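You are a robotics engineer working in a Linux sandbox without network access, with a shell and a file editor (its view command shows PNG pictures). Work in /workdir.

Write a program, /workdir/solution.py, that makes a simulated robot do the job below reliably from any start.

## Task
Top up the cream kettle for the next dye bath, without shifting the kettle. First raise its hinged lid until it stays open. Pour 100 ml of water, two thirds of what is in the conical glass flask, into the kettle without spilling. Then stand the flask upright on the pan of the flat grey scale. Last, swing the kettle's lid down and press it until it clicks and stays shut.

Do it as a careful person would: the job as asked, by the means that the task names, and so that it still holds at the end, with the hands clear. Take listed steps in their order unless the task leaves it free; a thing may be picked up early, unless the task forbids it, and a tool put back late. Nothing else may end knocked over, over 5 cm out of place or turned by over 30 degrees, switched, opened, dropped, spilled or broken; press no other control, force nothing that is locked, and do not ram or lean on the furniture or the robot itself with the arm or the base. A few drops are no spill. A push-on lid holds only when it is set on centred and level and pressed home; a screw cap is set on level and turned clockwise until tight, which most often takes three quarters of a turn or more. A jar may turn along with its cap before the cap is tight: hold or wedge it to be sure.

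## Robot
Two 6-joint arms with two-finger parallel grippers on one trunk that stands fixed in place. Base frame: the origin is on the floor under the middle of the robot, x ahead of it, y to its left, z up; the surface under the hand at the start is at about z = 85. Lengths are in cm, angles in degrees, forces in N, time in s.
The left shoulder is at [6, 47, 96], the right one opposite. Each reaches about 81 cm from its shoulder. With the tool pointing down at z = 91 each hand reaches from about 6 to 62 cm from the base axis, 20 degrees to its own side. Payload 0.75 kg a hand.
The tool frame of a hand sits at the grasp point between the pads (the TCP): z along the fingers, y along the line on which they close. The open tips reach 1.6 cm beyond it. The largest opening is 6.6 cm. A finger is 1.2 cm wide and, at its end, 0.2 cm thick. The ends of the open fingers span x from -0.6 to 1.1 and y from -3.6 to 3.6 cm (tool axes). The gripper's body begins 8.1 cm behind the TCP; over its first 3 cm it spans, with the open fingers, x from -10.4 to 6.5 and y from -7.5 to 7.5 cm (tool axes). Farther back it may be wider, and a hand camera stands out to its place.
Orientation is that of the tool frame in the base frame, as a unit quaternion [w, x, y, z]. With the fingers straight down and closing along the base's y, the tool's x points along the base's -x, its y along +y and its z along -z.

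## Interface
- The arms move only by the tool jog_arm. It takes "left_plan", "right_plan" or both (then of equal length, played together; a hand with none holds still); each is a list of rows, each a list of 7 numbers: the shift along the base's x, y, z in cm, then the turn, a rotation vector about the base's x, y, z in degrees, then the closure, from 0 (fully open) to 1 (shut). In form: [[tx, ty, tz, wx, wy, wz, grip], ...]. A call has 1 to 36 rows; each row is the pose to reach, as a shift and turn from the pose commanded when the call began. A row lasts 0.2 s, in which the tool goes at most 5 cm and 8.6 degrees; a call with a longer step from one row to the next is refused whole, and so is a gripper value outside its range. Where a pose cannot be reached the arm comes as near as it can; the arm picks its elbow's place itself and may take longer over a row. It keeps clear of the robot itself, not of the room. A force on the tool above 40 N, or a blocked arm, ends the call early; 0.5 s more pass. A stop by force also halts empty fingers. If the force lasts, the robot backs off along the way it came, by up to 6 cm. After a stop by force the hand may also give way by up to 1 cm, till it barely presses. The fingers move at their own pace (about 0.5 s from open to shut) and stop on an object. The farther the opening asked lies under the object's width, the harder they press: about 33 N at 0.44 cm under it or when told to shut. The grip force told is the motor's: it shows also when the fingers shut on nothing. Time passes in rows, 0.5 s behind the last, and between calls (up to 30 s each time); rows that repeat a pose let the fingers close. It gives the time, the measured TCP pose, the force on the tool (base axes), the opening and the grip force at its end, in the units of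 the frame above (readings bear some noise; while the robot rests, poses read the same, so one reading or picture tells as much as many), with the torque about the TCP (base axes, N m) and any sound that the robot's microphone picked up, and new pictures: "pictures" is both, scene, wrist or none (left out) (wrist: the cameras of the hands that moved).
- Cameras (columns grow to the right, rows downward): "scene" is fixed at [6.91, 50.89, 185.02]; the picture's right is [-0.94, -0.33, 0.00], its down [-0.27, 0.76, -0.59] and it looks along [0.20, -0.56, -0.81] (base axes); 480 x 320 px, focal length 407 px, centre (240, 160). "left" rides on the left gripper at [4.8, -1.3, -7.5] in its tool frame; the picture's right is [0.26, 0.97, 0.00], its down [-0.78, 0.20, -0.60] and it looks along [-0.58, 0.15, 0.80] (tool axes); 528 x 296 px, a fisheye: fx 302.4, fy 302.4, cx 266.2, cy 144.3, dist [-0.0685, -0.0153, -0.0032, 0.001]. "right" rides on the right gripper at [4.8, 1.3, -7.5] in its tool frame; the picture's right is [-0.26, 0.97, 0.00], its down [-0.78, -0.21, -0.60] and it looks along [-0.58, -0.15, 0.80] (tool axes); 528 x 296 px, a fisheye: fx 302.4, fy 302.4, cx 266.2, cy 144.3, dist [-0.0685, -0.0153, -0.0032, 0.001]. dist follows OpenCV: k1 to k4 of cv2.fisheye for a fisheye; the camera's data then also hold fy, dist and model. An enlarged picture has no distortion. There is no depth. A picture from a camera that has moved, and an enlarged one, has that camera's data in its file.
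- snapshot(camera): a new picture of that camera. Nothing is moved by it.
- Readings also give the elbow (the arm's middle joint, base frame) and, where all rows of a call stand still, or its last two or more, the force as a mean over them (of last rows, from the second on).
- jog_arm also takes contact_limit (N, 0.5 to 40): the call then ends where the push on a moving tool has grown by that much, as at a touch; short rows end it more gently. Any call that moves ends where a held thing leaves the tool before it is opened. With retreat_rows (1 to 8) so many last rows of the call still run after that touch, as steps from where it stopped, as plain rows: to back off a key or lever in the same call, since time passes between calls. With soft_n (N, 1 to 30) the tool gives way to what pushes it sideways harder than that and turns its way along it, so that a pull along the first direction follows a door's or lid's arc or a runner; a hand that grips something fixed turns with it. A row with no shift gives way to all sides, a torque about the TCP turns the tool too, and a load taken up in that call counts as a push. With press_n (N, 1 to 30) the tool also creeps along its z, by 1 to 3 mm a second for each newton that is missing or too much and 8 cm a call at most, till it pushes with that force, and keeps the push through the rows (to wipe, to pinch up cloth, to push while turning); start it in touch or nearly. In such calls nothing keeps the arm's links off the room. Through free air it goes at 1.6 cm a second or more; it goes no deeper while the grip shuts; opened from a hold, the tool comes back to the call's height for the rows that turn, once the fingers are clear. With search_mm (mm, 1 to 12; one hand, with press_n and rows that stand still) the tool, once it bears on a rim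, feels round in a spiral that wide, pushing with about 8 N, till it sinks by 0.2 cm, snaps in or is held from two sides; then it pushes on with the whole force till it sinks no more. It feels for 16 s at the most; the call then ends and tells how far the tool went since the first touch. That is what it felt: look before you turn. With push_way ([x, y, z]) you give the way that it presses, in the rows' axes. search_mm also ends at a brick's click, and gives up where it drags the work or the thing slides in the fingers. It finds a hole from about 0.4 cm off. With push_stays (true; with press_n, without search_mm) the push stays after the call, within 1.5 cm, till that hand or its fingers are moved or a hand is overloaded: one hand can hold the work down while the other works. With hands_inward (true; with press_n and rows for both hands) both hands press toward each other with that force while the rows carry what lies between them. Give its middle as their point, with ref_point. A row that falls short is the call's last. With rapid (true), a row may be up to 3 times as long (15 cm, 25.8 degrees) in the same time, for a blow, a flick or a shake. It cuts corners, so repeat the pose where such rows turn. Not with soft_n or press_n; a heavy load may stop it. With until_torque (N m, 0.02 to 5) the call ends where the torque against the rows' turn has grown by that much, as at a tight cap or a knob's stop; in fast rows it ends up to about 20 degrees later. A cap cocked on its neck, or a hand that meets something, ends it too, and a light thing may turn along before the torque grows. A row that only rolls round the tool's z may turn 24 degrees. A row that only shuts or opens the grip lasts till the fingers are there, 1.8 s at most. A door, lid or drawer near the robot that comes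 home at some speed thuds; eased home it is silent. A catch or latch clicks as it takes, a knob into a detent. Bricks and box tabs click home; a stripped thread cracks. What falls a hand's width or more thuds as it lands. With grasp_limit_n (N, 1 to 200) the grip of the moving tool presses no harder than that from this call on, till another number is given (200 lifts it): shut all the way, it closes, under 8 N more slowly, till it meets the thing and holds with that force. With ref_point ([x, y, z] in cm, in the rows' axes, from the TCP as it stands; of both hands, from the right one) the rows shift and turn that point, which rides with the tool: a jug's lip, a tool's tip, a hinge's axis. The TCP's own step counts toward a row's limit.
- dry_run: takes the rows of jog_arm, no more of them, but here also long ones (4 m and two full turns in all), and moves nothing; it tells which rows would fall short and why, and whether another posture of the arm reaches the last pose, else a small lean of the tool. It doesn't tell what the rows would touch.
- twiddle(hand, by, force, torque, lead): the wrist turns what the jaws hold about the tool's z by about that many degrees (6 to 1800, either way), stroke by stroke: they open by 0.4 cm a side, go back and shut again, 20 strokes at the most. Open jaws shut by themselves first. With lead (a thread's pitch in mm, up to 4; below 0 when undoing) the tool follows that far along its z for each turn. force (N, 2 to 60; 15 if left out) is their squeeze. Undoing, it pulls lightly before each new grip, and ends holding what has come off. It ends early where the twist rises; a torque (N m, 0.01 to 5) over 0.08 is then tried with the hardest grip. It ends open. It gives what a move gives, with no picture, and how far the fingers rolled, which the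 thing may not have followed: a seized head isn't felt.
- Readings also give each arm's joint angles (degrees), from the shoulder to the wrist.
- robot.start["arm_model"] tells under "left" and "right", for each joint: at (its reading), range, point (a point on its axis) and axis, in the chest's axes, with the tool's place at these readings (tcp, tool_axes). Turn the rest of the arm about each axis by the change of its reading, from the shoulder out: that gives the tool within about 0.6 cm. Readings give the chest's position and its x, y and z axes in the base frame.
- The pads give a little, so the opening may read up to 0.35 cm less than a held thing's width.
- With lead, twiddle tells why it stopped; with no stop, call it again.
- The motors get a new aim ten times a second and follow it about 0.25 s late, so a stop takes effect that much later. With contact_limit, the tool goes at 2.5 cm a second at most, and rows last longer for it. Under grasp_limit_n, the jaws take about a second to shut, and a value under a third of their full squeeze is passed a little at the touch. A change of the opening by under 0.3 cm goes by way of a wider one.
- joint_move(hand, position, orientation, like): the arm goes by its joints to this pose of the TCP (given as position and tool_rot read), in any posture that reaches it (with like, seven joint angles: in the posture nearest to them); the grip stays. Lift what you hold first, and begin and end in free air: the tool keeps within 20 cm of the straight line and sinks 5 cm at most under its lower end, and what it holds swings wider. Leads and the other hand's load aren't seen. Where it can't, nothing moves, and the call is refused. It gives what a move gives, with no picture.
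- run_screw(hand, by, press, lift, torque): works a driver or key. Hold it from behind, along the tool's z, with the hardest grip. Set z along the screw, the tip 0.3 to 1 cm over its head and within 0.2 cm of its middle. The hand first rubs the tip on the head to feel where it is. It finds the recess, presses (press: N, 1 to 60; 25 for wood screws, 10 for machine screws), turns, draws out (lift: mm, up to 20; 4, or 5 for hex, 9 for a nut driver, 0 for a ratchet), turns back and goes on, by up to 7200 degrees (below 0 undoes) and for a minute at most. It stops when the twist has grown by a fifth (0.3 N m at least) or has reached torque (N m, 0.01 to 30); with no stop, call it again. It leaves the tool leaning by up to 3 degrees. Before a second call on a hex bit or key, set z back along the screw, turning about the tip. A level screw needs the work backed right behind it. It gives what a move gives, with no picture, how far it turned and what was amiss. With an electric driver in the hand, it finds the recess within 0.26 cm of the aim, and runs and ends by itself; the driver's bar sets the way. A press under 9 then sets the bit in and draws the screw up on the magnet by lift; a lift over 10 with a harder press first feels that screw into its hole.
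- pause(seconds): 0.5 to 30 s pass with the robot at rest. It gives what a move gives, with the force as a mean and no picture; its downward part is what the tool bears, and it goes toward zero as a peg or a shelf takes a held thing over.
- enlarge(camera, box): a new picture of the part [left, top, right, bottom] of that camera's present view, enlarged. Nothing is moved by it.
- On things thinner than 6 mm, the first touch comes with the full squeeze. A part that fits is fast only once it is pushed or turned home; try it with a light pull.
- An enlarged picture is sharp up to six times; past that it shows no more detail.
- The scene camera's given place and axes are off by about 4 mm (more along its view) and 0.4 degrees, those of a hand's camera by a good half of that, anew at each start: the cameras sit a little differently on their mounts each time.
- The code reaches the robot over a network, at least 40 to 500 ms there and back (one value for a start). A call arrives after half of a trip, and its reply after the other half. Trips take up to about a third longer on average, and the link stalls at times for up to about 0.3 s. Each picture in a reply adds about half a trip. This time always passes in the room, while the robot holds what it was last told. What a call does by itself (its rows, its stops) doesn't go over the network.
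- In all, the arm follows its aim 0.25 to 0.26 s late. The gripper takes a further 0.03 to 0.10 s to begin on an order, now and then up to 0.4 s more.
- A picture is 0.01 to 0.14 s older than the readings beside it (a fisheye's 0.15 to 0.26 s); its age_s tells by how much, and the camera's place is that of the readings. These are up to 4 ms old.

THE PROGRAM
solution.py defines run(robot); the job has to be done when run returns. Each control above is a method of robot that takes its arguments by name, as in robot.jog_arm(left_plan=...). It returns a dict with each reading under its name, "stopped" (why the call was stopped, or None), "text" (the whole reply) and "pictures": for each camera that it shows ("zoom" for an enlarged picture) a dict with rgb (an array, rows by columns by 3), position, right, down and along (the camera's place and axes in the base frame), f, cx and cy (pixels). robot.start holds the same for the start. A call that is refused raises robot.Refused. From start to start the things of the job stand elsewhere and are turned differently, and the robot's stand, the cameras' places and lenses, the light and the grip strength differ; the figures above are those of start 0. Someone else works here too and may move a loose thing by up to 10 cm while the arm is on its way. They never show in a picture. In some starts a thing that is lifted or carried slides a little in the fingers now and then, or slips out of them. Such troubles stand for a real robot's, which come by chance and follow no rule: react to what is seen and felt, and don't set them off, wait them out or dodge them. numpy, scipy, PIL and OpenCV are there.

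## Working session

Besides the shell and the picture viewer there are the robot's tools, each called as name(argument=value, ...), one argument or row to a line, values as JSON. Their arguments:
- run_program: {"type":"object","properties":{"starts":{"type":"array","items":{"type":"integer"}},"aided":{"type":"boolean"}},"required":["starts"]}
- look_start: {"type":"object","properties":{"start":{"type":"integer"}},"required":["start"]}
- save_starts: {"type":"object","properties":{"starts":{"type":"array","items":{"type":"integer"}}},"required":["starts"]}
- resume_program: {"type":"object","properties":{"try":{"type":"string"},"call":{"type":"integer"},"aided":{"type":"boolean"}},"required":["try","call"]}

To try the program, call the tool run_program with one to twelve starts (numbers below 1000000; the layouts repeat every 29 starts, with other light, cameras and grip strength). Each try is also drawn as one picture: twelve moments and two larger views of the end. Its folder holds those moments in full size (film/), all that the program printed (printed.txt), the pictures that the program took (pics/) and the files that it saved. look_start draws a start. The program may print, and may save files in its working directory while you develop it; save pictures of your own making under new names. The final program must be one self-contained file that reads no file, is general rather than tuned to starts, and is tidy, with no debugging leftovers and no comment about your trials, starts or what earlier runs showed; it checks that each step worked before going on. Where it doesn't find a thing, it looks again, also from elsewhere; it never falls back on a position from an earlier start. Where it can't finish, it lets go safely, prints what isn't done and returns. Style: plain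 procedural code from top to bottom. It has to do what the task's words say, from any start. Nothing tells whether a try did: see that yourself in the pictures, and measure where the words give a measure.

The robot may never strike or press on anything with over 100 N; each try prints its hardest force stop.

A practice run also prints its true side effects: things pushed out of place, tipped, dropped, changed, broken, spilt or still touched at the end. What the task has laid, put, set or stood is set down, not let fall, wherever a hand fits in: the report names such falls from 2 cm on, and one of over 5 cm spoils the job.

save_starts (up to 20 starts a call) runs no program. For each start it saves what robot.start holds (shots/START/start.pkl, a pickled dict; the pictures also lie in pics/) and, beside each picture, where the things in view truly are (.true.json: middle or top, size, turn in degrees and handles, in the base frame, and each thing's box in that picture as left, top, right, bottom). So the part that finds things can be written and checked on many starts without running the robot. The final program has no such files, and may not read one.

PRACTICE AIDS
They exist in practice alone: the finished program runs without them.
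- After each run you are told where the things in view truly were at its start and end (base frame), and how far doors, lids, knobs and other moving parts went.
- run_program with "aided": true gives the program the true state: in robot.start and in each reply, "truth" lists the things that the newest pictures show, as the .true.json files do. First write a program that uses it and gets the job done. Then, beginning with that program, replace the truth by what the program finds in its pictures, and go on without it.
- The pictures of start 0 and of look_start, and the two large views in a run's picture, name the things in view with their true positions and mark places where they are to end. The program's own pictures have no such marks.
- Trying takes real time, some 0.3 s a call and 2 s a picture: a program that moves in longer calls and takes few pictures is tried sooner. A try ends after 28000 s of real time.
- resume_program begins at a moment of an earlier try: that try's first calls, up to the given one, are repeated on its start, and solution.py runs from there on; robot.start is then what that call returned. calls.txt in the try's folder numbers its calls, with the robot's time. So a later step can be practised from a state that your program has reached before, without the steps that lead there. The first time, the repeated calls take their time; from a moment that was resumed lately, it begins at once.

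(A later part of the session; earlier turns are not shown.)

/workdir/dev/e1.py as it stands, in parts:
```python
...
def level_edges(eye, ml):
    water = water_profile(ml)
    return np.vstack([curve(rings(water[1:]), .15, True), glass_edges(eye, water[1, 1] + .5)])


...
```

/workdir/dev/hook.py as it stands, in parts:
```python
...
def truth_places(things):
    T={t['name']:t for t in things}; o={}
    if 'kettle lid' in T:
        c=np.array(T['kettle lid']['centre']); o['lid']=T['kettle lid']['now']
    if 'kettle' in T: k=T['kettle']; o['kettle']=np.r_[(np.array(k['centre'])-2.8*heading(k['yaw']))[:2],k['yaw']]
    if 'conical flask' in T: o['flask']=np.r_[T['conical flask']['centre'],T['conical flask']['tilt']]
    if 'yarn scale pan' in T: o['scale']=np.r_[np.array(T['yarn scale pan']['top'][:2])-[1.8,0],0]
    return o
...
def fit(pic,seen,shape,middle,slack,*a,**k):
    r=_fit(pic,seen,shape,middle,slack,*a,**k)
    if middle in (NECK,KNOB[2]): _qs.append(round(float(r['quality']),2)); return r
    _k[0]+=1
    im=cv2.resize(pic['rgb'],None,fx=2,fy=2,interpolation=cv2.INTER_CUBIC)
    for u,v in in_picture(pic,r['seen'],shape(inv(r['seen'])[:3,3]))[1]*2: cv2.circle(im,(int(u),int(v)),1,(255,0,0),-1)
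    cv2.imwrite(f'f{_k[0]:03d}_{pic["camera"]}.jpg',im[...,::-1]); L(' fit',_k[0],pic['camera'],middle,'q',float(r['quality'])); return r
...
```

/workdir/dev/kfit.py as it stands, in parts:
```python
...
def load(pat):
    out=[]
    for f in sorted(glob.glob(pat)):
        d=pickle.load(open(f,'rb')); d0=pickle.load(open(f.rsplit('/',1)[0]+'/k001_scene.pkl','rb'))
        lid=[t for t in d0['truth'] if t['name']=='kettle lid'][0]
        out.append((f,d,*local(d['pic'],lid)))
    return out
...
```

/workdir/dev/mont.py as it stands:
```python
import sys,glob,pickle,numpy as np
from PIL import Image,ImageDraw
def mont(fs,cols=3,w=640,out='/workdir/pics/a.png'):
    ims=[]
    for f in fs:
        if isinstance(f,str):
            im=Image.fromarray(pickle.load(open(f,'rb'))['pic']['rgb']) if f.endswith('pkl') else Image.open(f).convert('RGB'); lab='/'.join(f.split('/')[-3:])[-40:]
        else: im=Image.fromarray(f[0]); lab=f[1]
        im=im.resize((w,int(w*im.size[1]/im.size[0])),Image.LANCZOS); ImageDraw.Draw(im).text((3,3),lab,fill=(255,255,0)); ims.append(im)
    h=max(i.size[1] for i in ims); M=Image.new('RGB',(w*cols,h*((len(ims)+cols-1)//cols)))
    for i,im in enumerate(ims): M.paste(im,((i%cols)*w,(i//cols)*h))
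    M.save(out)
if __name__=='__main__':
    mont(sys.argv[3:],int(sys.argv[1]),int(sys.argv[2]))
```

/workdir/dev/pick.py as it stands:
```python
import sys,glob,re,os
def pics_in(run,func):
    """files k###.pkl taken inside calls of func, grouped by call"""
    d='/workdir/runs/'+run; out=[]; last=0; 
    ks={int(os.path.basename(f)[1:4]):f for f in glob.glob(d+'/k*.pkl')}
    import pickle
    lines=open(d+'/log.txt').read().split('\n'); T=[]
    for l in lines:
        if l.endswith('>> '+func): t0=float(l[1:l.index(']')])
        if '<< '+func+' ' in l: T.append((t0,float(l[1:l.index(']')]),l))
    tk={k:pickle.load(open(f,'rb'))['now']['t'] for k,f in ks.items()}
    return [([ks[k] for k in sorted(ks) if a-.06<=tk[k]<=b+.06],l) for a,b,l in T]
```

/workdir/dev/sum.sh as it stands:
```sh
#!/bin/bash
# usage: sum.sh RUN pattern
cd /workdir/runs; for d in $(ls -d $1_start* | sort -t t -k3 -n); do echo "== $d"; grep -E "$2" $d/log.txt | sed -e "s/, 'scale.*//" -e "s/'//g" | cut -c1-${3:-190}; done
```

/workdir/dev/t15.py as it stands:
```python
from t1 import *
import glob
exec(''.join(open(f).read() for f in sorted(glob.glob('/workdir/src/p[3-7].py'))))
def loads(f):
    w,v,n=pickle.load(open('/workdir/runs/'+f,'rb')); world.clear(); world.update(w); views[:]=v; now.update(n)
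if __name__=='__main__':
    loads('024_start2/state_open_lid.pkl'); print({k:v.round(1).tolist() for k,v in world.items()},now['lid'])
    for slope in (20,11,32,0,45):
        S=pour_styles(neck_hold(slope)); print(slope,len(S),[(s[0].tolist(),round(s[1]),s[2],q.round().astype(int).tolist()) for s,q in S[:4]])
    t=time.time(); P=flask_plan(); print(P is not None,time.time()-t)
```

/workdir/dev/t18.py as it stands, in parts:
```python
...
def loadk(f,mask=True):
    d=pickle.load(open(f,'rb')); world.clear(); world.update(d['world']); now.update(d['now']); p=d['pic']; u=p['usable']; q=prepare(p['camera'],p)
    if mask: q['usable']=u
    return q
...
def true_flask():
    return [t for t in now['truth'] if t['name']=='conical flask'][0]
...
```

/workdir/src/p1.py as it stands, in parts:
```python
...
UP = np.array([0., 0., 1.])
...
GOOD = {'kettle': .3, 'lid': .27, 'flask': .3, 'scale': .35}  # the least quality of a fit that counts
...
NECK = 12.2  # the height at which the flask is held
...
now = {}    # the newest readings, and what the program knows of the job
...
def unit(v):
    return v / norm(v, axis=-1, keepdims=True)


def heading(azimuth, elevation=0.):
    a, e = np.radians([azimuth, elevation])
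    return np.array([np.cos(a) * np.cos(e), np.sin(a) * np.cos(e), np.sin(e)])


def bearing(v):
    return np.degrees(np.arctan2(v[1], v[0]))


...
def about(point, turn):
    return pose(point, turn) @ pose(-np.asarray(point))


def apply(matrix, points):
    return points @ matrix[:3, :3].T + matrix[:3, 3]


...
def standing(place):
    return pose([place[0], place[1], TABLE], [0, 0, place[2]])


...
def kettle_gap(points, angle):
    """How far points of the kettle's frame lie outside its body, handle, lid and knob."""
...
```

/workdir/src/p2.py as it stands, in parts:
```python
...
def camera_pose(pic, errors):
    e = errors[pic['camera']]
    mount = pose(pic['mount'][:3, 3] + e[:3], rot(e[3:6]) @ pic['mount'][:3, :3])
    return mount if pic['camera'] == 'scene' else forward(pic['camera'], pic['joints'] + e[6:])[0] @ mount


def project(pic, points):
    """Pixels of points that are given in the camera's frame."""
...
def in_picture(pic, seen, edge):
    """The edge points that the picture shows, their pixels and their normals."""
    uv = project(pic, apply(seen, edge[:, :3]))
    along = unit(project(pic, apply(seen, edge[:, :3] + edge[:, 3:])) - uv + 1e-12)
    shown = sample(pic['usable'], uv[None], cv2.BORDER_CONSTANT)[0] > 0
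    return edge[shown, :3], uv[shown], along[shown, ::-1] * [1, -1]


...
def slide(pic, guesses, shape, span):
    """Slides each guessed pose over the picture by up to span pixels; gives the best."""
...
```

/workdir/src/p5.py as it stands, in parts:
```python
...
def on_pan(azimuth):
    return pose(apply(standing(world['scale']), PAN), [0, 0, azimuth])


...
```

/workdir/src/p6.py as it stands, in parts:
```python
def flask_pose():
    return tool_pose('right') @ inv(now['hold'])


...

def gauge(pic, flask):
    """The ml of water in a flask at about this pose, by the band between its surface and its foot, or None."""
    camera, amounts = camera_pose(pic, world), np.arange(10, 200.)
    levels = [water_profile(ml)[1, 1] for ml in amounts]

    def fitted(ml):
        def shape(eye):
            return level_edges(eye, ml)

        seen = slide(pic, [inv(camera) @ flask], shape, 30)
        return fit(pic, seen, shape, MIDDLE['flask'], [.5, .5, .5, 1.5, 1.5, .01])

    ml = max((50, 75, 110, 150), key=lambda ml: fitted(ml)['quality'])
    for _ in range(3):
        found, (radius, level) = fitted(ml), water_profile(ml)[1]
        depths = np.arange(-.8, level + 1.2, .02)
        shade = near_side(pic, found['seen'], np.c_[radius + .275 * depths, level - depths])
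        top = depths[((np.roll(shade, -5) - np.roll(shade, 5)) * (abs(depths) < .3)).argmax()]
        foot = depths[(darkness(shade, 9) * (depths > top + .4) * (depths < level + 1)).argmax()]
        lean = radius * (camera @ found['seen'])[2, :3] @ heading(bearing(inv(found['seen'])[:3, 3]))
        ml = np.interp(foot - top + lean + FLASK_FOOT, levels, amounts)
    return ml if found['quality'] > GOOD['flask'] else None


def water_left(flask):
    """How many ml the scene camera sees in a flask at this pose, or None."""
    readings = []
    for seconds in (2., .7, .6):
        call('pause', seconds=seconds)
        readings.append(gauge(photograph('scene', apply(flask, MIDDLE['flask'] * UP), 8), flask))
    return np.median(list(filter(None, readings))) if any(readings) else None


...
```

```bash
cd /workdir && dev/sum.sh 026 '<< (gauge|water_left|pour|see_knob|has_moved (True|None)|grasp_neck)|HOLD|REFUSED' 120 | grep -vE "see_knob \[0.0" | sed -e 's/{lid: \([-0-9.]*\).*/T\1/' | awk '{printf "%s%s", (/^==/?"\n":" ; "), $0}' | sed -e 's/<< //g' -e 's/\[[0-9.]*\] //g' | cut -c1-2200; python3 dev/mont.py 3 480 runs/026_start*/display.png
```

```text
== 026_start7 ; see_knob [73.49, -0.04, 0.27, -0.07] [0.65, 0.64, 0.62, 0.29] T73.4 ; see_knob [81.4, 0.05, 0.31, -0.1] [0.28, 0.63, 0.64, 0.63] T81.5 ; see_knob [82.0, 0.2, 0.21, -0.13] [0.0, 0.29, 0.32, 0.42, 0.62] T82.0 ; grasp_neck True  T82.0 ; HOLD [-0.46, -0.0, 0.0, 0.0, 0.0, 0.0] slope 20.02 pose [36.57, -32.81, 99.26] 0.19 ; HOLD [-0.44, 0.0, 0.18, 0.0, 0.0, 0.0] slope 20.87 pose [43.1, 0.01, 113.48] 0.12 ; HOLD [-0.37, -0.0, 0.15, 0.0, 0.0, 0.0] slope 21.79 pose [45.02, 3.35, 112.13] 61.46 ; pour 92.21 [0.62, 0.59, 0.38, 0.33, 0.35, 0.32, 0.5, 0.5, 0.48, 0.32, 0.32, 0.3, 0.53, 0.4, 0.45] T81.8 ; HOLD [-0.44, 0.0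, 0.19, 0.0, 0.0, 0.0] slope 21.36 pose [43.16, -0.37, 113.37] 2.01 ; gauge 58.0  T81.8 ; gauge 56.95  T81.8 ; gauge 56.51  T81.8 ; water_left 56.95  T81.8 ; HOLD [-0.42, -0.0, 0.13, 0.0, 0.0, 0.0] slope 21.59 pose [45.01, -9.9, 99.21] 0.61 ; HOLD [-0.38, -0.0, 0.08, 0.0, 0.0, 0.0] slope 21.66 pose [31.91, -5.42, 110.55] 0.46 ; HOLD [-0.4, 0.0, 0.2, 0.0, 0.0, 0.0] slope 21.19 pose [44.13, 3.23, 111.78] 61.58 ; pour 93.08 [0.61, 0.59, 0.37, 0.32, 0.37, 0.32, 0.45, 0.49, 0.43, 0.28, 0.3, 0.36, 0.53, 0.44, 0.49] T81 ; HOLD [-0.52, -0.0, 0.16, 0.0, 0.0, 0.0] slope 20.32 pose [31.85, -5.53, 110.46] 1.58 ; gauge 50.02  T81.8 ; gauge 51.69  T81.8 ; gauge 50.26  T81.8 ; water_left 50.26  T81.8 ; HOLD [-0.49, -0.0, 0.16, 0.0, 0.0, 0.0] slope 20.78 pose [45.11, -10.34, 98.83] 1.05 ; HOLD [-0.47, -0.0, 0.14, 0.0, 0.0, 0.0] slope 21.37 pose [45.08, -10.01, 99.1] 0.64 ; gauge 54.68  T81.8 ; gauge 56.76  T81.8 ; gauge 54.66  T81.8 ; water_left 54.68  T81.8 ; see_knob [82.0, 0.12, 0.18, -0.08] [0.0, 0.3, 0.33, 0.5, 0.59] T81.8 ; see_knob [81.91, 0.17, -0.0, -0.05] [0.65, 0.66, 0.65] T81.8 ; see_knob [81.87, -0.07, 0.21, -0.09] [0.64, 0.65, 0.64] T81.8 ; see_knob [81.58, -0.13, 0.15, 0.0] [0.66, 0.66, 0.65] T81.8 ; see_knob [82.0, -0.09, 0.13, 0.01] [0.64, 0.64, 0.64] T81.8
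== 026_start8 ; see_knob [75.11, 0.09, -0.15, -0.05] [0.34, 0.49, 0.42, 0.21] T74.5 ; see_knob [81.26, 0.13, -0.19, -0.07] [0.14, 0.22, 0.53, 0.51] T80.7 ; see_knob [81.59, 0.18, -0.02, 0.02] [0.0, 0.23, 0.31, 0.62, 0.62] T82.0 ; grasp_neck True  T82.0 ; HOLD [0.0, 0.0, -0.02, 0.0, 0.0, 0.0] slope 10.11 pose [34.53, -46.13, 99.2] 1.06 ; HOLD [0.04, -0.0, 0.14, 0.0, 0.0, 0.0] slope 10.15 pose [22.19, 6.42, 104.85] 0.53 ; HOLD [-0.09, 0.0, 0.0, 0.0, 0.0, 0.0] slope 10.71 pose [30.46, 16.19, 109.65] 61.42 ; pour 91.98 [0.34, 0.32, 0.62, 0.42, 0.28, 0.69, 0.35, 0.27, 0.52, 0.43, 0.31, 0.66, 0.29, 0.26, 0.49] T8 ; HOLD [-0.08, -0.0, 0.22, 0.0, 0.0, 0.0] slope 10.18 pose [21.77, 6.14, 105.4] 1.5 ; gauge 57.95  T81.9 ; gauge 58.0  T81.9 ; gauge 57.86  T81.9 ; water_left 57.95  T81.9 ; HOLD [-0.13, -0.0, 0.17, 0.0, 0.0, 0.0] slope 10.51 pose [45.97, -19.45, 99.15] 0.74 ; HOLD [-0.13, -0.0, 0.21, 0.0, 0.0, 0.0] slope 10.14 pose [21.74, 6.09, 105.63] 0.4 ; HOLD [-0.05, -0.0, 0.09, 0.0, 0.0, 0.0] slope 10.6 pose [30.32, 16.64, 109.37] 61.43 ; pour 92.97 [0.48, 0.31, 0.67, 0.64, 0.37, 0.66, 0.3, 0.35, 0.5, 0.26, 0.37, 0.49, 0.35, 0.27, 0.49] T81. ; HOLD [-0.03, -0.0, 0.09, 0.0, 0.0, 0.0] slope 10.47 pose [21.76, 6.49, 105.19] 1.14 ; gauge 52.25  T81.9 ; gauge 53.3  T81.9 ; gauge 53.21  T81.9 ; water_left 53.21  T81.9 ; HOLD [-0.14, -0.0, 0.17, 0.0, 0.0, 0.0] slope 10.34 pose [45.86, -19.56, 99.13] 0.55 ; HOLD [-0.17, -0.0, 0.26, 0.0, 0.0, 0.0] slope 10.15 pose [45.78, -19.49, 99.19] 0.07 ; gauge 56.28  T81.9 ; gauge 55.33  T81.9 ; gauge 56.26  T81.9 ; water_left 56.26  T81.9 ; see_knob [82.0, -0.05, 0.3, 0.01] [0.0, 0.26, 0.23, 0.6, 0.59] T81.9 ; see_knob [82.0, 0.08, 0.08, 0.05] [0.64, 0.65, 0.65] T81.9 ; see_knob [82.0, 0.01, -0.01, -0.1] [0.58, 0.59, 0.33] T81.9 ; see_knob [82.0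, -0.0, -0.09, -0.07] [0.59, 0.59, 0.34] T81.9 ; see_knob [82.0, -0.01, -0.07, -0.09] [0.61, 0.61, 0.61] T81.9
== 026_start9 ; see_knob [76.25, -0.14, 0.26, -0.04] [0.3, 0.33, 0.24, 0.25] T76.9 ; see_knob [82.0, -0.05, 0.42, -0.19] [0.0, 0.17, 0.31, 0.31] T81.9 ; see_knob [82.0, -0.22, 0.17, 0.06] [0.0, 0.29, 0.58, 0.62, 0.62] T81.9 ; grasp_neck True  T81.9 ; HOLD [-0.14, -0.0, -0.12, 0.0, 0.0, 0.0] slope 20.37 pose [35.28, -34.7, 99.03] 0.18 ; HOLD [-0.26, -0.0, 0.06, 0.0, 0.0, 0.0] slope 20.63 pose [33.14, -3.79, 108.94] 0.81 ; HOLD [-0.2, -0.0, -0.16, 0.0, 0.0, 0.0] slope 20.76 pose [33.23, 11.36, 110.31] 62.02 ; pour 92.4 [0.46, 0.26, 0.47, 0.25, 0.23, 0.29, 0.37, 0.27, 0.47, 0.21, 0.18, 0.23, 0.32, 0.13, 0.36] T81 ; HOLD [-0.22, -0.0, -0.17, 0.0, 0.0, 0.0] slope 21.0 pose [33.31, -3.92, 109.02] 0.38 ; gauge 44.85  T81.8 ; gauge 45.72  T81.8 ; gauge 45.0  T81.8 ; water_left 45.0  T81.8 ; HOLD [-0.63, -0.0, -0.75, 0.0, 0.0, 0.0] slope 21.23 pose [50.02, -15.13, 98.3] 0.56 ; HOLD [-0.63, -0.0, -0.68, 0.0, 0.0, 0.0] slope 21.65 pose [50.33, -14.76, 99.19] 1.52 ; gauge 62.59  T81.8 ; gauge 66.16  T81.8 ; gauge 62.68  T81.8 ; water_left 62.68  T81.8 ; REFUSED joint_move it found no way there; nothing moved ; see_knob [81.37, -0.28, 0.16, 0.09] [0.0, 0.28, 0.55, 0.59, 0.41] T81.8 ; see_knob [82.0, -0.08, 0.12, -0.01] [0.54, 0.52, 0.33] T81.8 ; see_knob [82.0, -0.14, 0.13, 0.12] [0.53, 0.52, 0.53] T81.8
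== 026_start10 ; see_knob [75.03, 0.06, -0.01, -0.34] [0.32, 0.32, 0.28, 0.24] T75.5 ; see_knob [82.0, 0.05, 0.1, -0.42] [0.0, 0.17, 0.36, 0.37] T81.4 ; see_knob [82.0, 0.21, 0.03, -0.46] [0.0, 0.18, 0.19, 0.6, 0.59] T81.9 ; grasp_neck True  T81.9 ; HOLD [-0.27, -0.0, 0.11, 0.0, 0.0, 0.0] slope 19.05 pose [37.96, -24.88, 99.26] 1.03 ; HOLD [-0.13, -0.0, 0.17, 0.0, 0.0, 0.0] slope 19.22 pose [23.94, 1.9, 104.83] 0.4 ; HOLD [-0.07, -0.0, -0.08, 0.0, 0.0, 0.0] slope 20.46 pose [21.94, 15.42, 109.83] 61.59 ; pour 92.17 [0.33, 0.2, 0.47, 0.31, 0.17, 0.41, 0.19, 0.23, 0.4, 0.23, 0.17, 0.25, 0.18, 0.2, 0.39] T81.8 ; HOLD [-0.11, 0.0, 0.07, 0.0, 0.0, 0.0] slope 20.49 pose [23.64, 1.77, 105.21] 1.12 ; gauge 54.76  T81.8 ; gauge 54.9  T81.8 ; gauge 54.06  T81.8 ; water_left 54.76  T81.8 ; HOLD [-0.12, 0.0, 0.06, 0.0, 0.0, 0.0] slope 20.21 pose [45.29, -9.87, 99.19] 0.16 ; HOLD [-0.12, 0.0, 0.15, 0.0, 0.0, 0.0] slope 20.31 pose [45.06, -9.92, 99.22] 1.18 ; gauge 59.89  T81.8 ; gauge 59.88  T81.8 ; gauge 59.87  T81.8 ; water_left 59.88  T81.8 ; REFUSED joint_move it found no way there; nothing moved ; see_knob [82.0, 0.18, -0.07, -0.38] [0.0, 0.18, 0.18, 0.6, 0.6] T81.8 ; see_knob [82.0, 0.02, 0.03, -0.07] [0.64, 0.64, 0.42] T81.8 ; see_knob [82.0, 0.0, 0.07, -0.1] [0.57, 0.57, 0.57] T81.8
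== 026_start11 ; REFUSED joint_move it found no way there; nothing moved ; see_knob [76.38, -0.21, 0.06, -0.25] [0.24, 0.36, 0.32, 0.15] T76.5 ; see_knob [82.0, -0.2, 0.06, -0.22] [0.11, 0.17, 0.36, 0.37] T81.9 ; see_knob [82.0, -0.15, -0.08, -0.19] [0.0, 0.28, 0.58, 0.6, 0.6] T81.9 ; grasp_neck True  T81.9 ; HOLD [-0.26, 0.0, 0.23, 0.0, 0.0, 0.0] slope 20.69 pose [26.73, -41.64, 99.47] 0.55 ; HOLD [-0.27, 0.0, 0.25, 0.0, 0.0, 0.0] slope 20.7 pose [20.89, -10.62, 108.8] 0.95 ; HOLD [-0.27, 0.0, 0.22, 0.0, 0.0, 0.0] slope 20.81 pose [18.35, 4.3, 109.7] 61.07 ; pour 92.31 [0.49, 0.25, 0.48, 0.29, 0.2, 0.31, 0.3, 0.34, 0.42, 0.26, 0.23, 0.23, 0.29, 0.25, 0.44] T81. ; HOLD [-0.32, 0.0, 0.22, 0.0, 0.0, 0.0] slope 20.6 pose [20.91, -10.56, 109.34] 0.42 ; gauge 56.18  T81.8 ; gauge 55.36  T81.8 ; gauge 56.29  T81.8 ; water_left 56.18  T81.8 ; HOLD [-0.31, 0.0, 0.31, 0.0, 0.0, 0.0] slope 20.58 pose [46.51, -15.0, 99.24] 0.33 ; HOLD [-0.26, 0.0, 0.2, 0.0, 0.0, 0.0] slope 20.58 pose [21.18, -10.73, 109.29] 0.61 ; HOLD [-0.16, 0.0, 0.15, 0.0, 0.0, 0.0] slope 20.6 pose [17.98, 4.53, 110.01] 61.8 ; pour 93.0 [0.49, 0.32, 0.42, 0.28, 0.25, 0.3, 0.42, 0.31, 0.51, 0.23, 0.26, 0.22, 0.31, 0.23, 0.43] T81. ; HOLD [-0.24, 0.0, 0.16, 0.0, 0.0, 0.0] slope 20.46 pose [20.84, -10.69, 109.1] 0.81 ; gauge 49.68  T81.8 ; gauge 49.42  T81.8 ; gauge 49.77  T81.8 ; water_left 49.68  T81.8 ; HOLD [-0.25, 0.0, 0.22, 0.0, 0.0, 0.0] slope 20.55 pose [46.05, -15.22, 99.32] 0.43 ; HOLD [-0.26, 0.0, 0.21, 0.0, 0.0, 0.0] slope 20.4 pose [45.93, -14.67, 99.03] 0.62 ; gauge 52.32  T81.8 ; gauge 51.21  T81.8 ; gauge 51.23  T81.8 ; water_left 51.23  T81.8 ; REFUSED joint_move it found no way there; nothing moved ; see_knob [82.0, -0.07, 0.07, -0.17] [0.0, 0.25, 0.58, 0.59, 0.59] T81.8 ; see_knob [82.0, 0.01, 0.06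, -0.07] [0.59, 0.59, 0.38] T81.8 ; see_knob [81.61, 0.07, 0.08, -0.18] [0.54, 0.54, 0.52] T81.8
== 026_start12 ; see_knob [76.38, -0.06, -0.23, -0.09] [0.25, 0.27, 0.49, 0.35] T75.9 ; see_knob [81.92, -0.15, -0.2, -0.19] [0.2, 0.18, 0.51, 0.51] T81.3 ; see_knob [82.0, 0.08, -0.3, -0.15] [0.15, 0.2, 0.23, 0.2, 0.57] T82.0 ; grasp_neck True  T82.0 ; HOLD [-0.2, -0.0, 0.17, 0.0, 0.0, 0.0] slope 10.29 pose [33.25, -38.59, 99.35] 1.08 ; HOLD [-0.29, -0.0, 0.17, 0.0, 0.0, 0.0] slope 10.55 pose [40.41, 7.0, 115.83] 0.92 ; HOLD [-0.06, 0.0, -0.18, 0.0, 0.0, 0.0] slope 10.54 pose [36.99, 10.24, 119.38] 61.37 ; pour 92.0 [0.56, 0.58, 0.44, 0.41, 0.46, 0.28, 0.53, 0.62, 0.41, 0.34, 0.36, 0.27, 0.57, 0.53, 0.49] T81 ; HOLD [-0.24, -0.0, 0.1, 0.0, 0.0, 0.0] slope 10.75 pose [40.5, 6.58, 116.94] 0.81 ; gauge 56.69  T81.9 ; gauge 57.46  T81.9 ; gauge 55.52  T81.9 ; water_left 56.69  T81.9 ; HOLD [-0.29, -0.0, 0.19, 0.0, 0.0, 0.0] slope 10.72 pose [45.36, -14.83, 99.23] 0.44 ; HOLD [-0.22, -0.0, 0.2, 0.0, 0.0, 0.0] slope 10.97 pose [40.55, 6.92, 116.58] 0.52 ; HOLD [-0.16, -0.0, -0.13, 0.0, 0.0, 0.0] slope 11.16 pose [36.59, 10.26, 119.34] 61.72 ; pour 92.74 [0.46, 0.55, 0.34, 0.4, 0.44, 0.27, 0.5, 0.58, 0.35, 0.35, 0.4, 0.27, 0.49, 0.54, 0.41] T81.8 ; HOLD [-0.2, 0.0, 0.06, 0.0, 0.0, 0.0] slope 11.16 pose [40.53, 6.86, 116.86] 0.67 ; gauge 48.55  T81.8 ; gauge 47.56  T81.8 ; gauge 47.66  T81.8 ; water_left 47.66  T81.8 ; HOLD [-0.23, 0.0, 0.22, 0.0, 0.0, 0.0] slope 11.38 pose [45.39, -15.24, 99.31] 0.32 ; HOLD [-0.16, 0.0, 0.15, 0.0, 0.0, 0.0] slope 11.26 pose [45.45, -15.46, 98.82] 0.46 ; gauge 51.04  T81.8 ; gauge 51.21  T81.8 ; gauge 51.1  T81.8 ; water_left 51.1  T81.8 ; see_knob [81.55, -0.19, -0.11, 0.06] [0.0, 0.23, 0.3, 0.66, 0.65] T81.8 ; see_knob [81.97, -0.15, 0.01, 0.02] [0.69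, 0.68, 0.69] T81.8 ; see_knob [81.95, -0.2, -0.1, -0.04] [0.69, 0.69, 0.69] T81.8
```

View /workdir/pics/a.png

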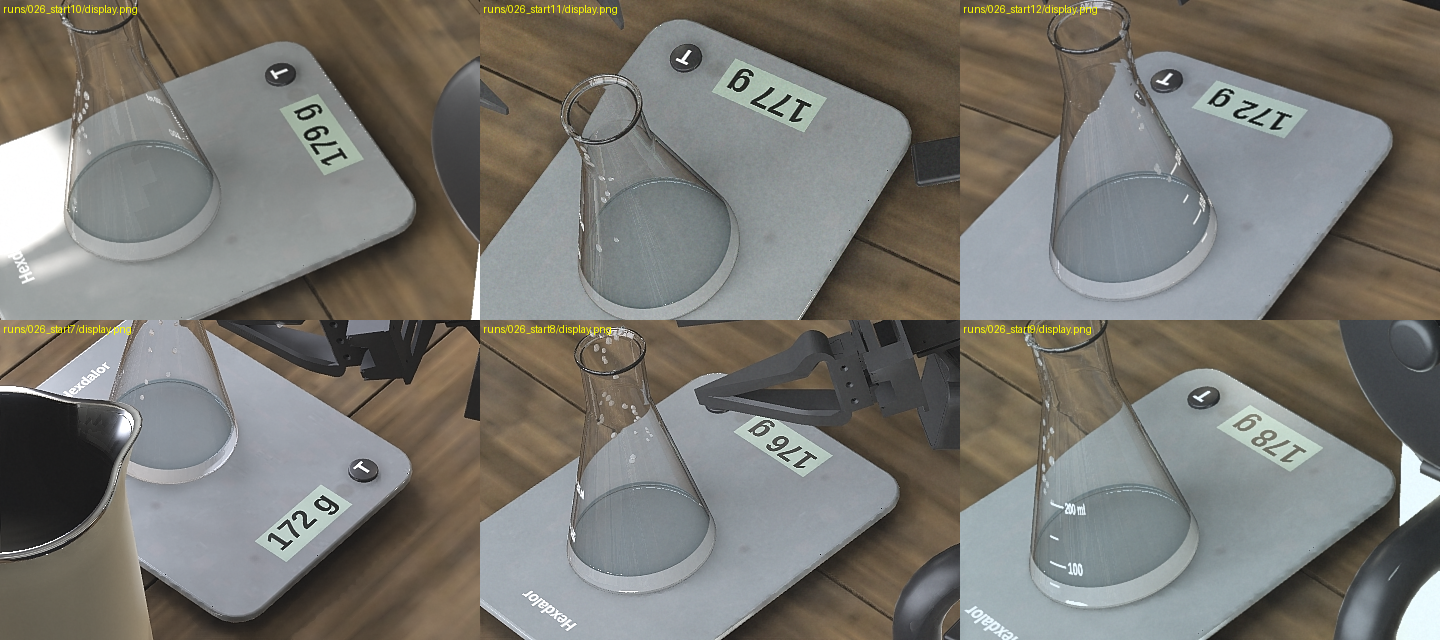

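```bash
cd /workdir && grep -B3 -A4 REFUSED runs/026_start{9,11}/log.txt | cut -d/ -f3- | cut -c1-170; cd dev; cat > t30.py <<'EOF'
from t18 import *
TRUE={'026_start7':47,'026_start8':51,'026_start9':53,'026_start10':54,'026_start11':52,'026_start12':47}
ims=[]
for run in ('026_start9','026_start7','026_start11'):
    G=[g for g,l in pics_in(run,'water_left')]
    for grp in (G[-2],G[-1]):
        f=[f for f in grp if 'scene' in f][-1]
        pic=loadk(f); tf=true_flask()
        P=flask_pose() if now['hold'] is not None else on_pan(0)
        seen=inv(camera_pose(pic,world))@P
        sh=lambda eye: level_edges(eye,TRUE[run])
        r=fit(pic,slide(pic,[seen],sh,30),sh,6,[.5,.5,.5,1.5,1.5,.01]); eye=inv(r['seen'])[:3,3]
        u,v=project(pic,apply(r['seen'],np.r_[unit(eye[:2])*2.5,.5])).astype(int)
        S=4; im=cv2.resize(pic['rgb'],None,fx=S,fy=S,interpolation=cv2.INTER_CUBIC)
        for a,b in in_picture(pic,r['seen'],sh(eye)[::3])[1]*S: cv2.circle(im,(int(a),int(b)),1,(255,0,0),-1)
        W=camera_pose(pic,world)@r['seen']
        ims.append((np.ascontiguousarray(im[max(0,v-60)*S:(v+40)*S,max(0,u-95)*S:(u+95)*S]),f"{run} true tilt {tf['tilt']} fit {W[:2,2].round(3)} q{r['quality']:.2f}"))
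mont(ims,2,760)
EOF
python3 t30.py
```

```text
log.txt-[188.6]  call 147 joint_move left 0 q [-1, 3, 67, -28, 84, -39] F [-12.9, -0.4, -13.6] w 4.6 0.0  
log.txt-[190.2]  call 148 joint_move left 0 q [-1, 21, 58, -60, 85, -76] F [-18.2, -0.3, -10.6] w 4.6 0.1  
log.txt-[191.6]  call 149 joint_move left 0 q [-8, 38, 56, -82, 91, -112] F [-18.8, 2.8, -4.7] w 4.6 0.0  
log.txt:[191.6] REFUSED joint_move it found no way there; nothing moved
log.txt-[194.8]  call 150 jog_arm left 11 q [-15, 56, 54, -104, 97, -149] F [-21.5, 6.3, 1.4] w 4.6 0.0  
log.txt-[194.8]   drive miss [-0.11, 0.01, 0.1, 0.29, -0.31, 0.29] dq [-6.9, 17.3, -2.0, -22.5, 6.2, -36.6] lag [-0.18, -0.17, -1.03, -0.71, 0.36, -0.56]
log.txt-[196.1]  call 151 pause right 0 q [0, -15, 75, 0, 84, -2] F [3.9, 1.3, 0.4] w 6.6 0.1  
log.txt-[196.1] >> see_knob
--
log.txt-[7.6]  fit 5 left 14.0 q 0.59
log.txt-[7.6]  remember kettle [28.23, 4.35, 7.38] left [0.0, -0.0, -0.03, -0.0, 0.01, -0.01, 0.48, -0.74, -0.31, -2.52, 1.47, -1.5] misfit [1.6, 0.8, 1.4, 0.3] [28.8, 4.
log.txt-[9.7]  call 12 joint_move left 0 q [-21, 8, 96, -70, 93, -47] F [1.0, -1.3, 4.5] w 6.6 0.0  
log.txt:[9.7] REFUSED joint_move it found no way there; nothing moved
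log.txt-[12.8]  call 13 jog_arm left 11 q [-6, 28, 99, -87, 109, -40] F [1.8, -1.7, 4.5] w 6.6 0.1  
log.txt-[12.8]   drive miss [-0.26, 0.11, -0.13, 0.12, -0.05, -0.1] dq [14.8, 19.7, 2.8, -17.3, 16.0, 7.3] lag [0.1, -0.28, -0.04, -0.56, 0.38, -0.19]
log.txt-[13.9]  call 14 pause right 0 q [0, -8, 80, 0, 109, 0] F [-0.2, 0.2, -0.3] w 6.6 0.0  
log.txt-[13.9] >> has_moved
--
log.txt-[221.2]  call 174 jog_arm left 3 q [-1, -16, 75, 3, 83, 1] F [-0.1, -0.1, 0.7] w 4.62 0.1  
log.txt-[222.8]  call 175 joint_move left 0 q [-4, -3, 77, -29, 84, -30] F [-0.1, -0.1, 3.6] w 4.62 0.0  
log.txt-[224.3]  call 176 joint_move left 0 q [-7, 10, 79, -62, 84, -62] F [2.0, 0.7, 5.0] w 4.62 0.1  
log.txt:[224.3] REFUSED joint_move it found no way there; nothing moved
log.txt-[229.5]  call 177 jog_arm left 22 q [-27, 33, 95, -109, 94, -125] F [2.1, -1.6, 4.5] w 4.62 0.0  
log.txt-[229.5]   drive miss [-0.07, -0.18, -0.05, 0.32, -0.2, -0.1] dq [-20.1, 23.9, 16.0, -46.5, 9.8, -63.1] lag [-0.29, -0.24, 0.26, -0.72, 0.45, -0.3]
log.txt-[230.7]  call 178 pause right 0 q [0, -16, 76, 0, 85, 1] F [3.1, 0.9, -1.4] w 6.56 0.1  
log.txt-[230.7] >> see_knob
```

View /workdir/pics/a.png

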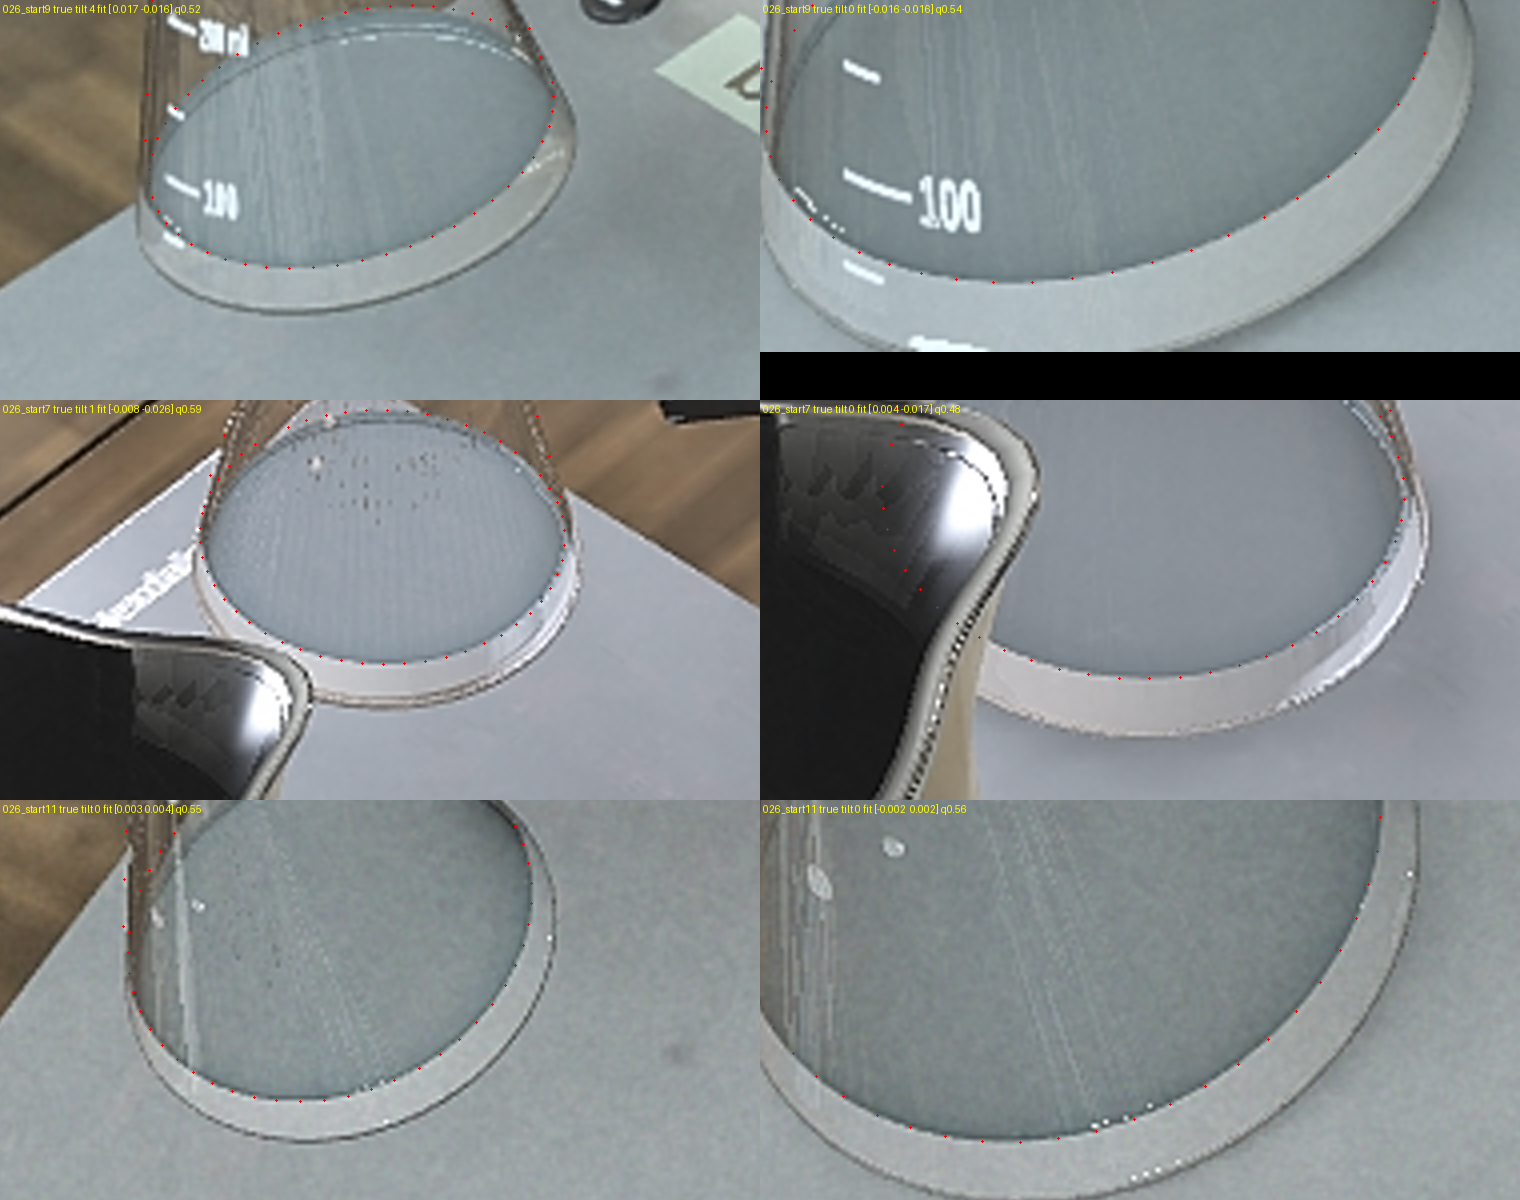

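```bash
cd /workdir/dev && cat > t31.py <<'EOF'
from t15 import *
R=[]
for s in range(29):
    P=truth_places(json.load(open(f'/workdir/shots/{s}/pics/000_scene.true.json'))['things'])
    d=pickle.load(open(f'/workdir/shots/{s}/start.pkl','rb'))
    R.append([*P['scale'][:2],*(P['kettle']-P['scale']),*(P['flask']-P['scale'])[:2],*d['pictures']['scene']['position']])
np.set_printoptions(linewidth=200,suppress=True)
R=np.array(R); print(R.round(0).astype(int)); pickle.dump(R,open('/tmp/R.pkl','wb'))
EOF
python3 t31.py | tr -s ' ' | paste - - - ; cat > t32.py <<'EOF'
from t18 import *
import inspect
TRUE.update({'026_start7':47,'026_start8':51,'026_start9':53,'026_start10':54,'026_start11':52,'026_start12':47})
src=open('/workdir/src/p6.py').read(); g=src[src.index('def gauge'):src.index('def water_left')]
g=g.replace("return ml if found['quality'] > GOOD['flask'] else None","return ml, found['quality'], np.degrees(np.arccos((camera @ found['seen'])[2,2]))")
V={'a':g,'b':g.replace("[inv(camera) @ flask]","[inv(camera) @ flask @ about(NECK * UP, [0, lean, 0]) for lean in range(-8, 9, 2)]")}
V['c']=V['b'].replace('1.5, 1.5','3, 3')
for run in list(TRUE)[int(sys.argv[1])::2]:
    G=[g for g,l in pics_in(run,'water_left')]; grp=G[-2] if run>'026' else G[-1]
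    line=f'{run} {TRUE[run]}'
    for k,code in V.items():
        exec(code); out=[]
        for f in [f for f in grp if 'scene' in f][-3:]:
            pic=loadk(f); out.append(gauge(pic,flask_pose()))
        out=np.array(out); line+=f" | {k} {(out[:,0]-TRUE[run]).round().astype(int)} q{out[:,1].mean():.2f} t{out[:,2].mean():.1f}"
    print(line,'T',true_flask()['tilt'],flush=True)
EOF
(python3 t32.py 0 > /tmp/a0 & python3 t32.py 1 > /tmp/a1; wait); cat /tmp/a0 /tmp/a1 | sort
```

```text
[[ 44 -10 -6 25 153 -12 -24 7 51 185]	 [ 44 -20 -9 29 -7 -12 -20 -7 54 178]	 [ 49 -15 -2 29 -66 -12 -17 29 -54 187]
 [ 44 -15 -6 26 72 -15 -20 86 16 183]	 [ 44 -20 -14 23 -1 -4 -18 79 43 178]	 [ 44 -15 -14 25 10 -14 -22 94 31 169]
 [ 44 -15 -12 21 7 -18 -10 89 31 172]	 [ 44 -10 -5 20 72 -6 -22 -27 70 200]	 [ 44 -20 -6 30 -24 -9 -26 107 70 192]
 [ 49 -15 -4 25 5 -13 -20 91 56 158]	 [ 44 -10 -12 27 32 -5 -15 62 66 167]	 [ 44 -15 -15 20 7 -18 -26 79 30 184]
 [ 44 -15 -12 32 -74 -10 -24 98 37 161]	 [ 44 -15 -6 31 -137 -11 -24 96 29 169]	 [ 44 -15 0 31 111 -4 -26 14 55 185]
 [ 49 -15 -7 26 124 -11 -23 83 53 171]	 [ 44 -15 -8 27 -66 -8 -20 95 -21 176]	 [ 44 -10 -10 25 -157 -2 -17 -17 67 210]
 [ 49 -15 -5 23 19 -12 -20 8 66 170]	 [ 44 -20 1 30 -92 -10 -26 112 -12 165]	 [ 44 -15 -6 26 -125 -2 -27 103 7 176]
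 [ 44 -15 -6 30 -152 -11 -16 105 -16 163]	 [ 44 -20 -11 31 106 -16 -18 82 22 183]	 [ 44 -20 -6 23 7 -18 -26 102 25 166]
 [ 44 -10 -11 22 88 -7 -26 20 57 183]	 [ 49 -15 -12 29 -3 -11 -16 74 68 160]	 [ 44 -15 -12 21 71 -14 -26 80 32 184]
 [ 49 -10 -10 23 29 -13 -17 99 4 178]	 [ 44 -15 -10 26 21 -6 -25 54 -53 185]]	
024_start0 48 | a [3 4 4] q0.53 t2.5 | b [3 4 4] q0.53 t2.5 | c [3 4 4] q0.53 t2.5 T 2
024_start1 41 | a [3 3 4] q0.54 t1.2 | b [3 3 4] q0.54 t1.2 | c [3 3 3] q0.55 t1.2 T 1
024_start3 48 | a [-4 -3 -2] q0.57 t0.6 | b [-4 -3 11] q0.56 t2.2 | c [-4 -3 12] q0.56 t2.4 T 0
024_start4 50 | a [-34 -15 -11] q0.50 t1.3 | b [-2 -2 -2] q0.52 t2.7 | c [-1 -3 -2] q0.52 t2.7 T 4
024_start5 51 | a [1 1 1] q0.56 t1.3 | b [3 3 2] q0.58 t2.2 | c [3 3 2] q0.58 t2.2 T 1
025_start12 42 | a [2 2 2] q0.52 t0.9 | b [4 4 4] q0.53 t1.0 | c [4 4 4] q0.53 t1.0 T 1
025_start13 41 | a [0 0 1] q0.49 t1.8 | b [12 12 10] q0.53 t4.1 | c [ 4 11 10] q0.52 t3.2 T 1
025_start16 48 | a [-1 -1 -1] q0.57 t0.7 | b [12 10 13] q0.58 t5.6 | c [12 10 13] q0.58 t5.6 T 0
025_start17 44 | a [2 3 2] q0.57 t1.7 | b [2 3 3] q0.57 t1.7 | c [2 3 2] q0.57 t1.8 T 0
025_start19 49 | a [2 3 4] q0.44 t1.9 | b [7 7 7] q0.49 t1.8 | c [7 7 7] q0.49 t1.9 T 3
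025_start2 54 | a [-3 -4 -4] q0.55 t0.2 | b [0 0 0] q0.61 t3.0 | c [ 0 -1 -1] q0.61 t3.0 T 3
025_start6 45 | a [2 2 1] q0.54 t1.6 | b [3 2 2] q0.54 t2.2 | c [3 2 2] q0.54 t2.2 T 1
025_start7 58 | a [2 2 1] q0.55 t2.5 | b [-1  1  1] q0.53 t3.2 | c [1 1 1] q0.53 t3.1 T 3
026_start10 54 | a [ 1  0 -1] q0.50 t0.8 | b [2 2 1] q0.50 t1.5 | c [3 2 1] q0.50 t1.5 T 0
026_start11 52 | a [-3 -2 -1] q0.56 t0.5 | b [2 1 4] q0.53 t1.6 | c [2 1 4] q0.53 t1.6 T 0
026_start12 47 | a [1 1 2] q0.52 t0.9 | b [1 2 3] q0.53 t1.0 | c [1 2 3] q0.53 t1.0 T 1
026_start7 47 | a [4 3 1] q0.59 t1.1 | b [4 1 1] q0.59 t1.5 | c [4 3 1] q0.59 t1.5 T 1
026_start8 51 | a [2 2 2] q0.55 t1.3 | b [2 2 2] q0.55 t1.3 | c [2 2 2] q0.55 t1.3 T 0
026_start9 53 | a [-7 -7 -8] q0.53 t1.3 | b [-7 -7 -7] q0.53 t1.3 | c [-7 -7 -7] q0.53 t1.3 T 4
```

```bash
cd /workdir/dev && cat > t33.py <<'EOF'
from t15 import *
R=pickle.load(open('/tmp/R.pkl','rb')); rng=np.random.default_rng(0)
def layout(rng):
    sc=R[rng.integers(29),:2]; 
    k=np.r_[sc+[rng.uniform(-15,1),rng.uniform(20,32)],rng.uniform(-180,180)]
    while True:
        f=np.r_[sc+[rng.uniform(-18,-2),rng.uniform(-27,-15)],0]
        if (abs(f[:2]-sc)>[16,14]).any(): break
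    return dict(kettle=k,flask=f,scale=np.r_[sc,0])
def hidden(P,eye,h):
    c=np.r_[P['scale'][:2]+[1.8,0],86.8+h]
    pts=np.array([c+4.2*heading(bearing(eye-c)+a)+.5*UP for a in range(-35,36,5)])
    K=inv(standing(P['kettle'])); p=apply(K,pts); e=apply(K,eye)
    rays=p[:,None]+unit(e-p)[:,None]*np.arange(1,60,.4)[:,None]
    q=rays.reshape(-1,3); g=np.minimum(kettle_gap(q,82),norm(q-[-6.3,0,17.7],axis=1)-2.)
    return (g.reshape(len(p),-1).min(1)<0).mean()
if __name__=='__main__':
    for s in range(29):
        P=dict(scale=R[s,:2],kettle=R[s,2:5]+np.r_[R[s,:2],0]); v=[hidden(P,R[s,7:],h) for h in (0,2.5,5,10)]
        if max(v)>0: print(s,np.round(v,2))
    V=np.array([[hidden(P,e,h) for h in (0,2.5,5,10)] for _ in range(1500) for P,e in [(layout(rng),R[rng.integers(29),7:])]])
    print((V>.05).mean(0),(V>.4).mean(0))
EOF
python3 t33.py
```

```text
7 [0.07 0.2  0.   0.  ]
17 [0.47 0.2  0.   0.  ]
18 [0.67 0.47 0.   0.  ]
[0.08066667 0.06666667 0.052      0.032     ] [0.058      0.04333333 0.03       0.01333333]
```

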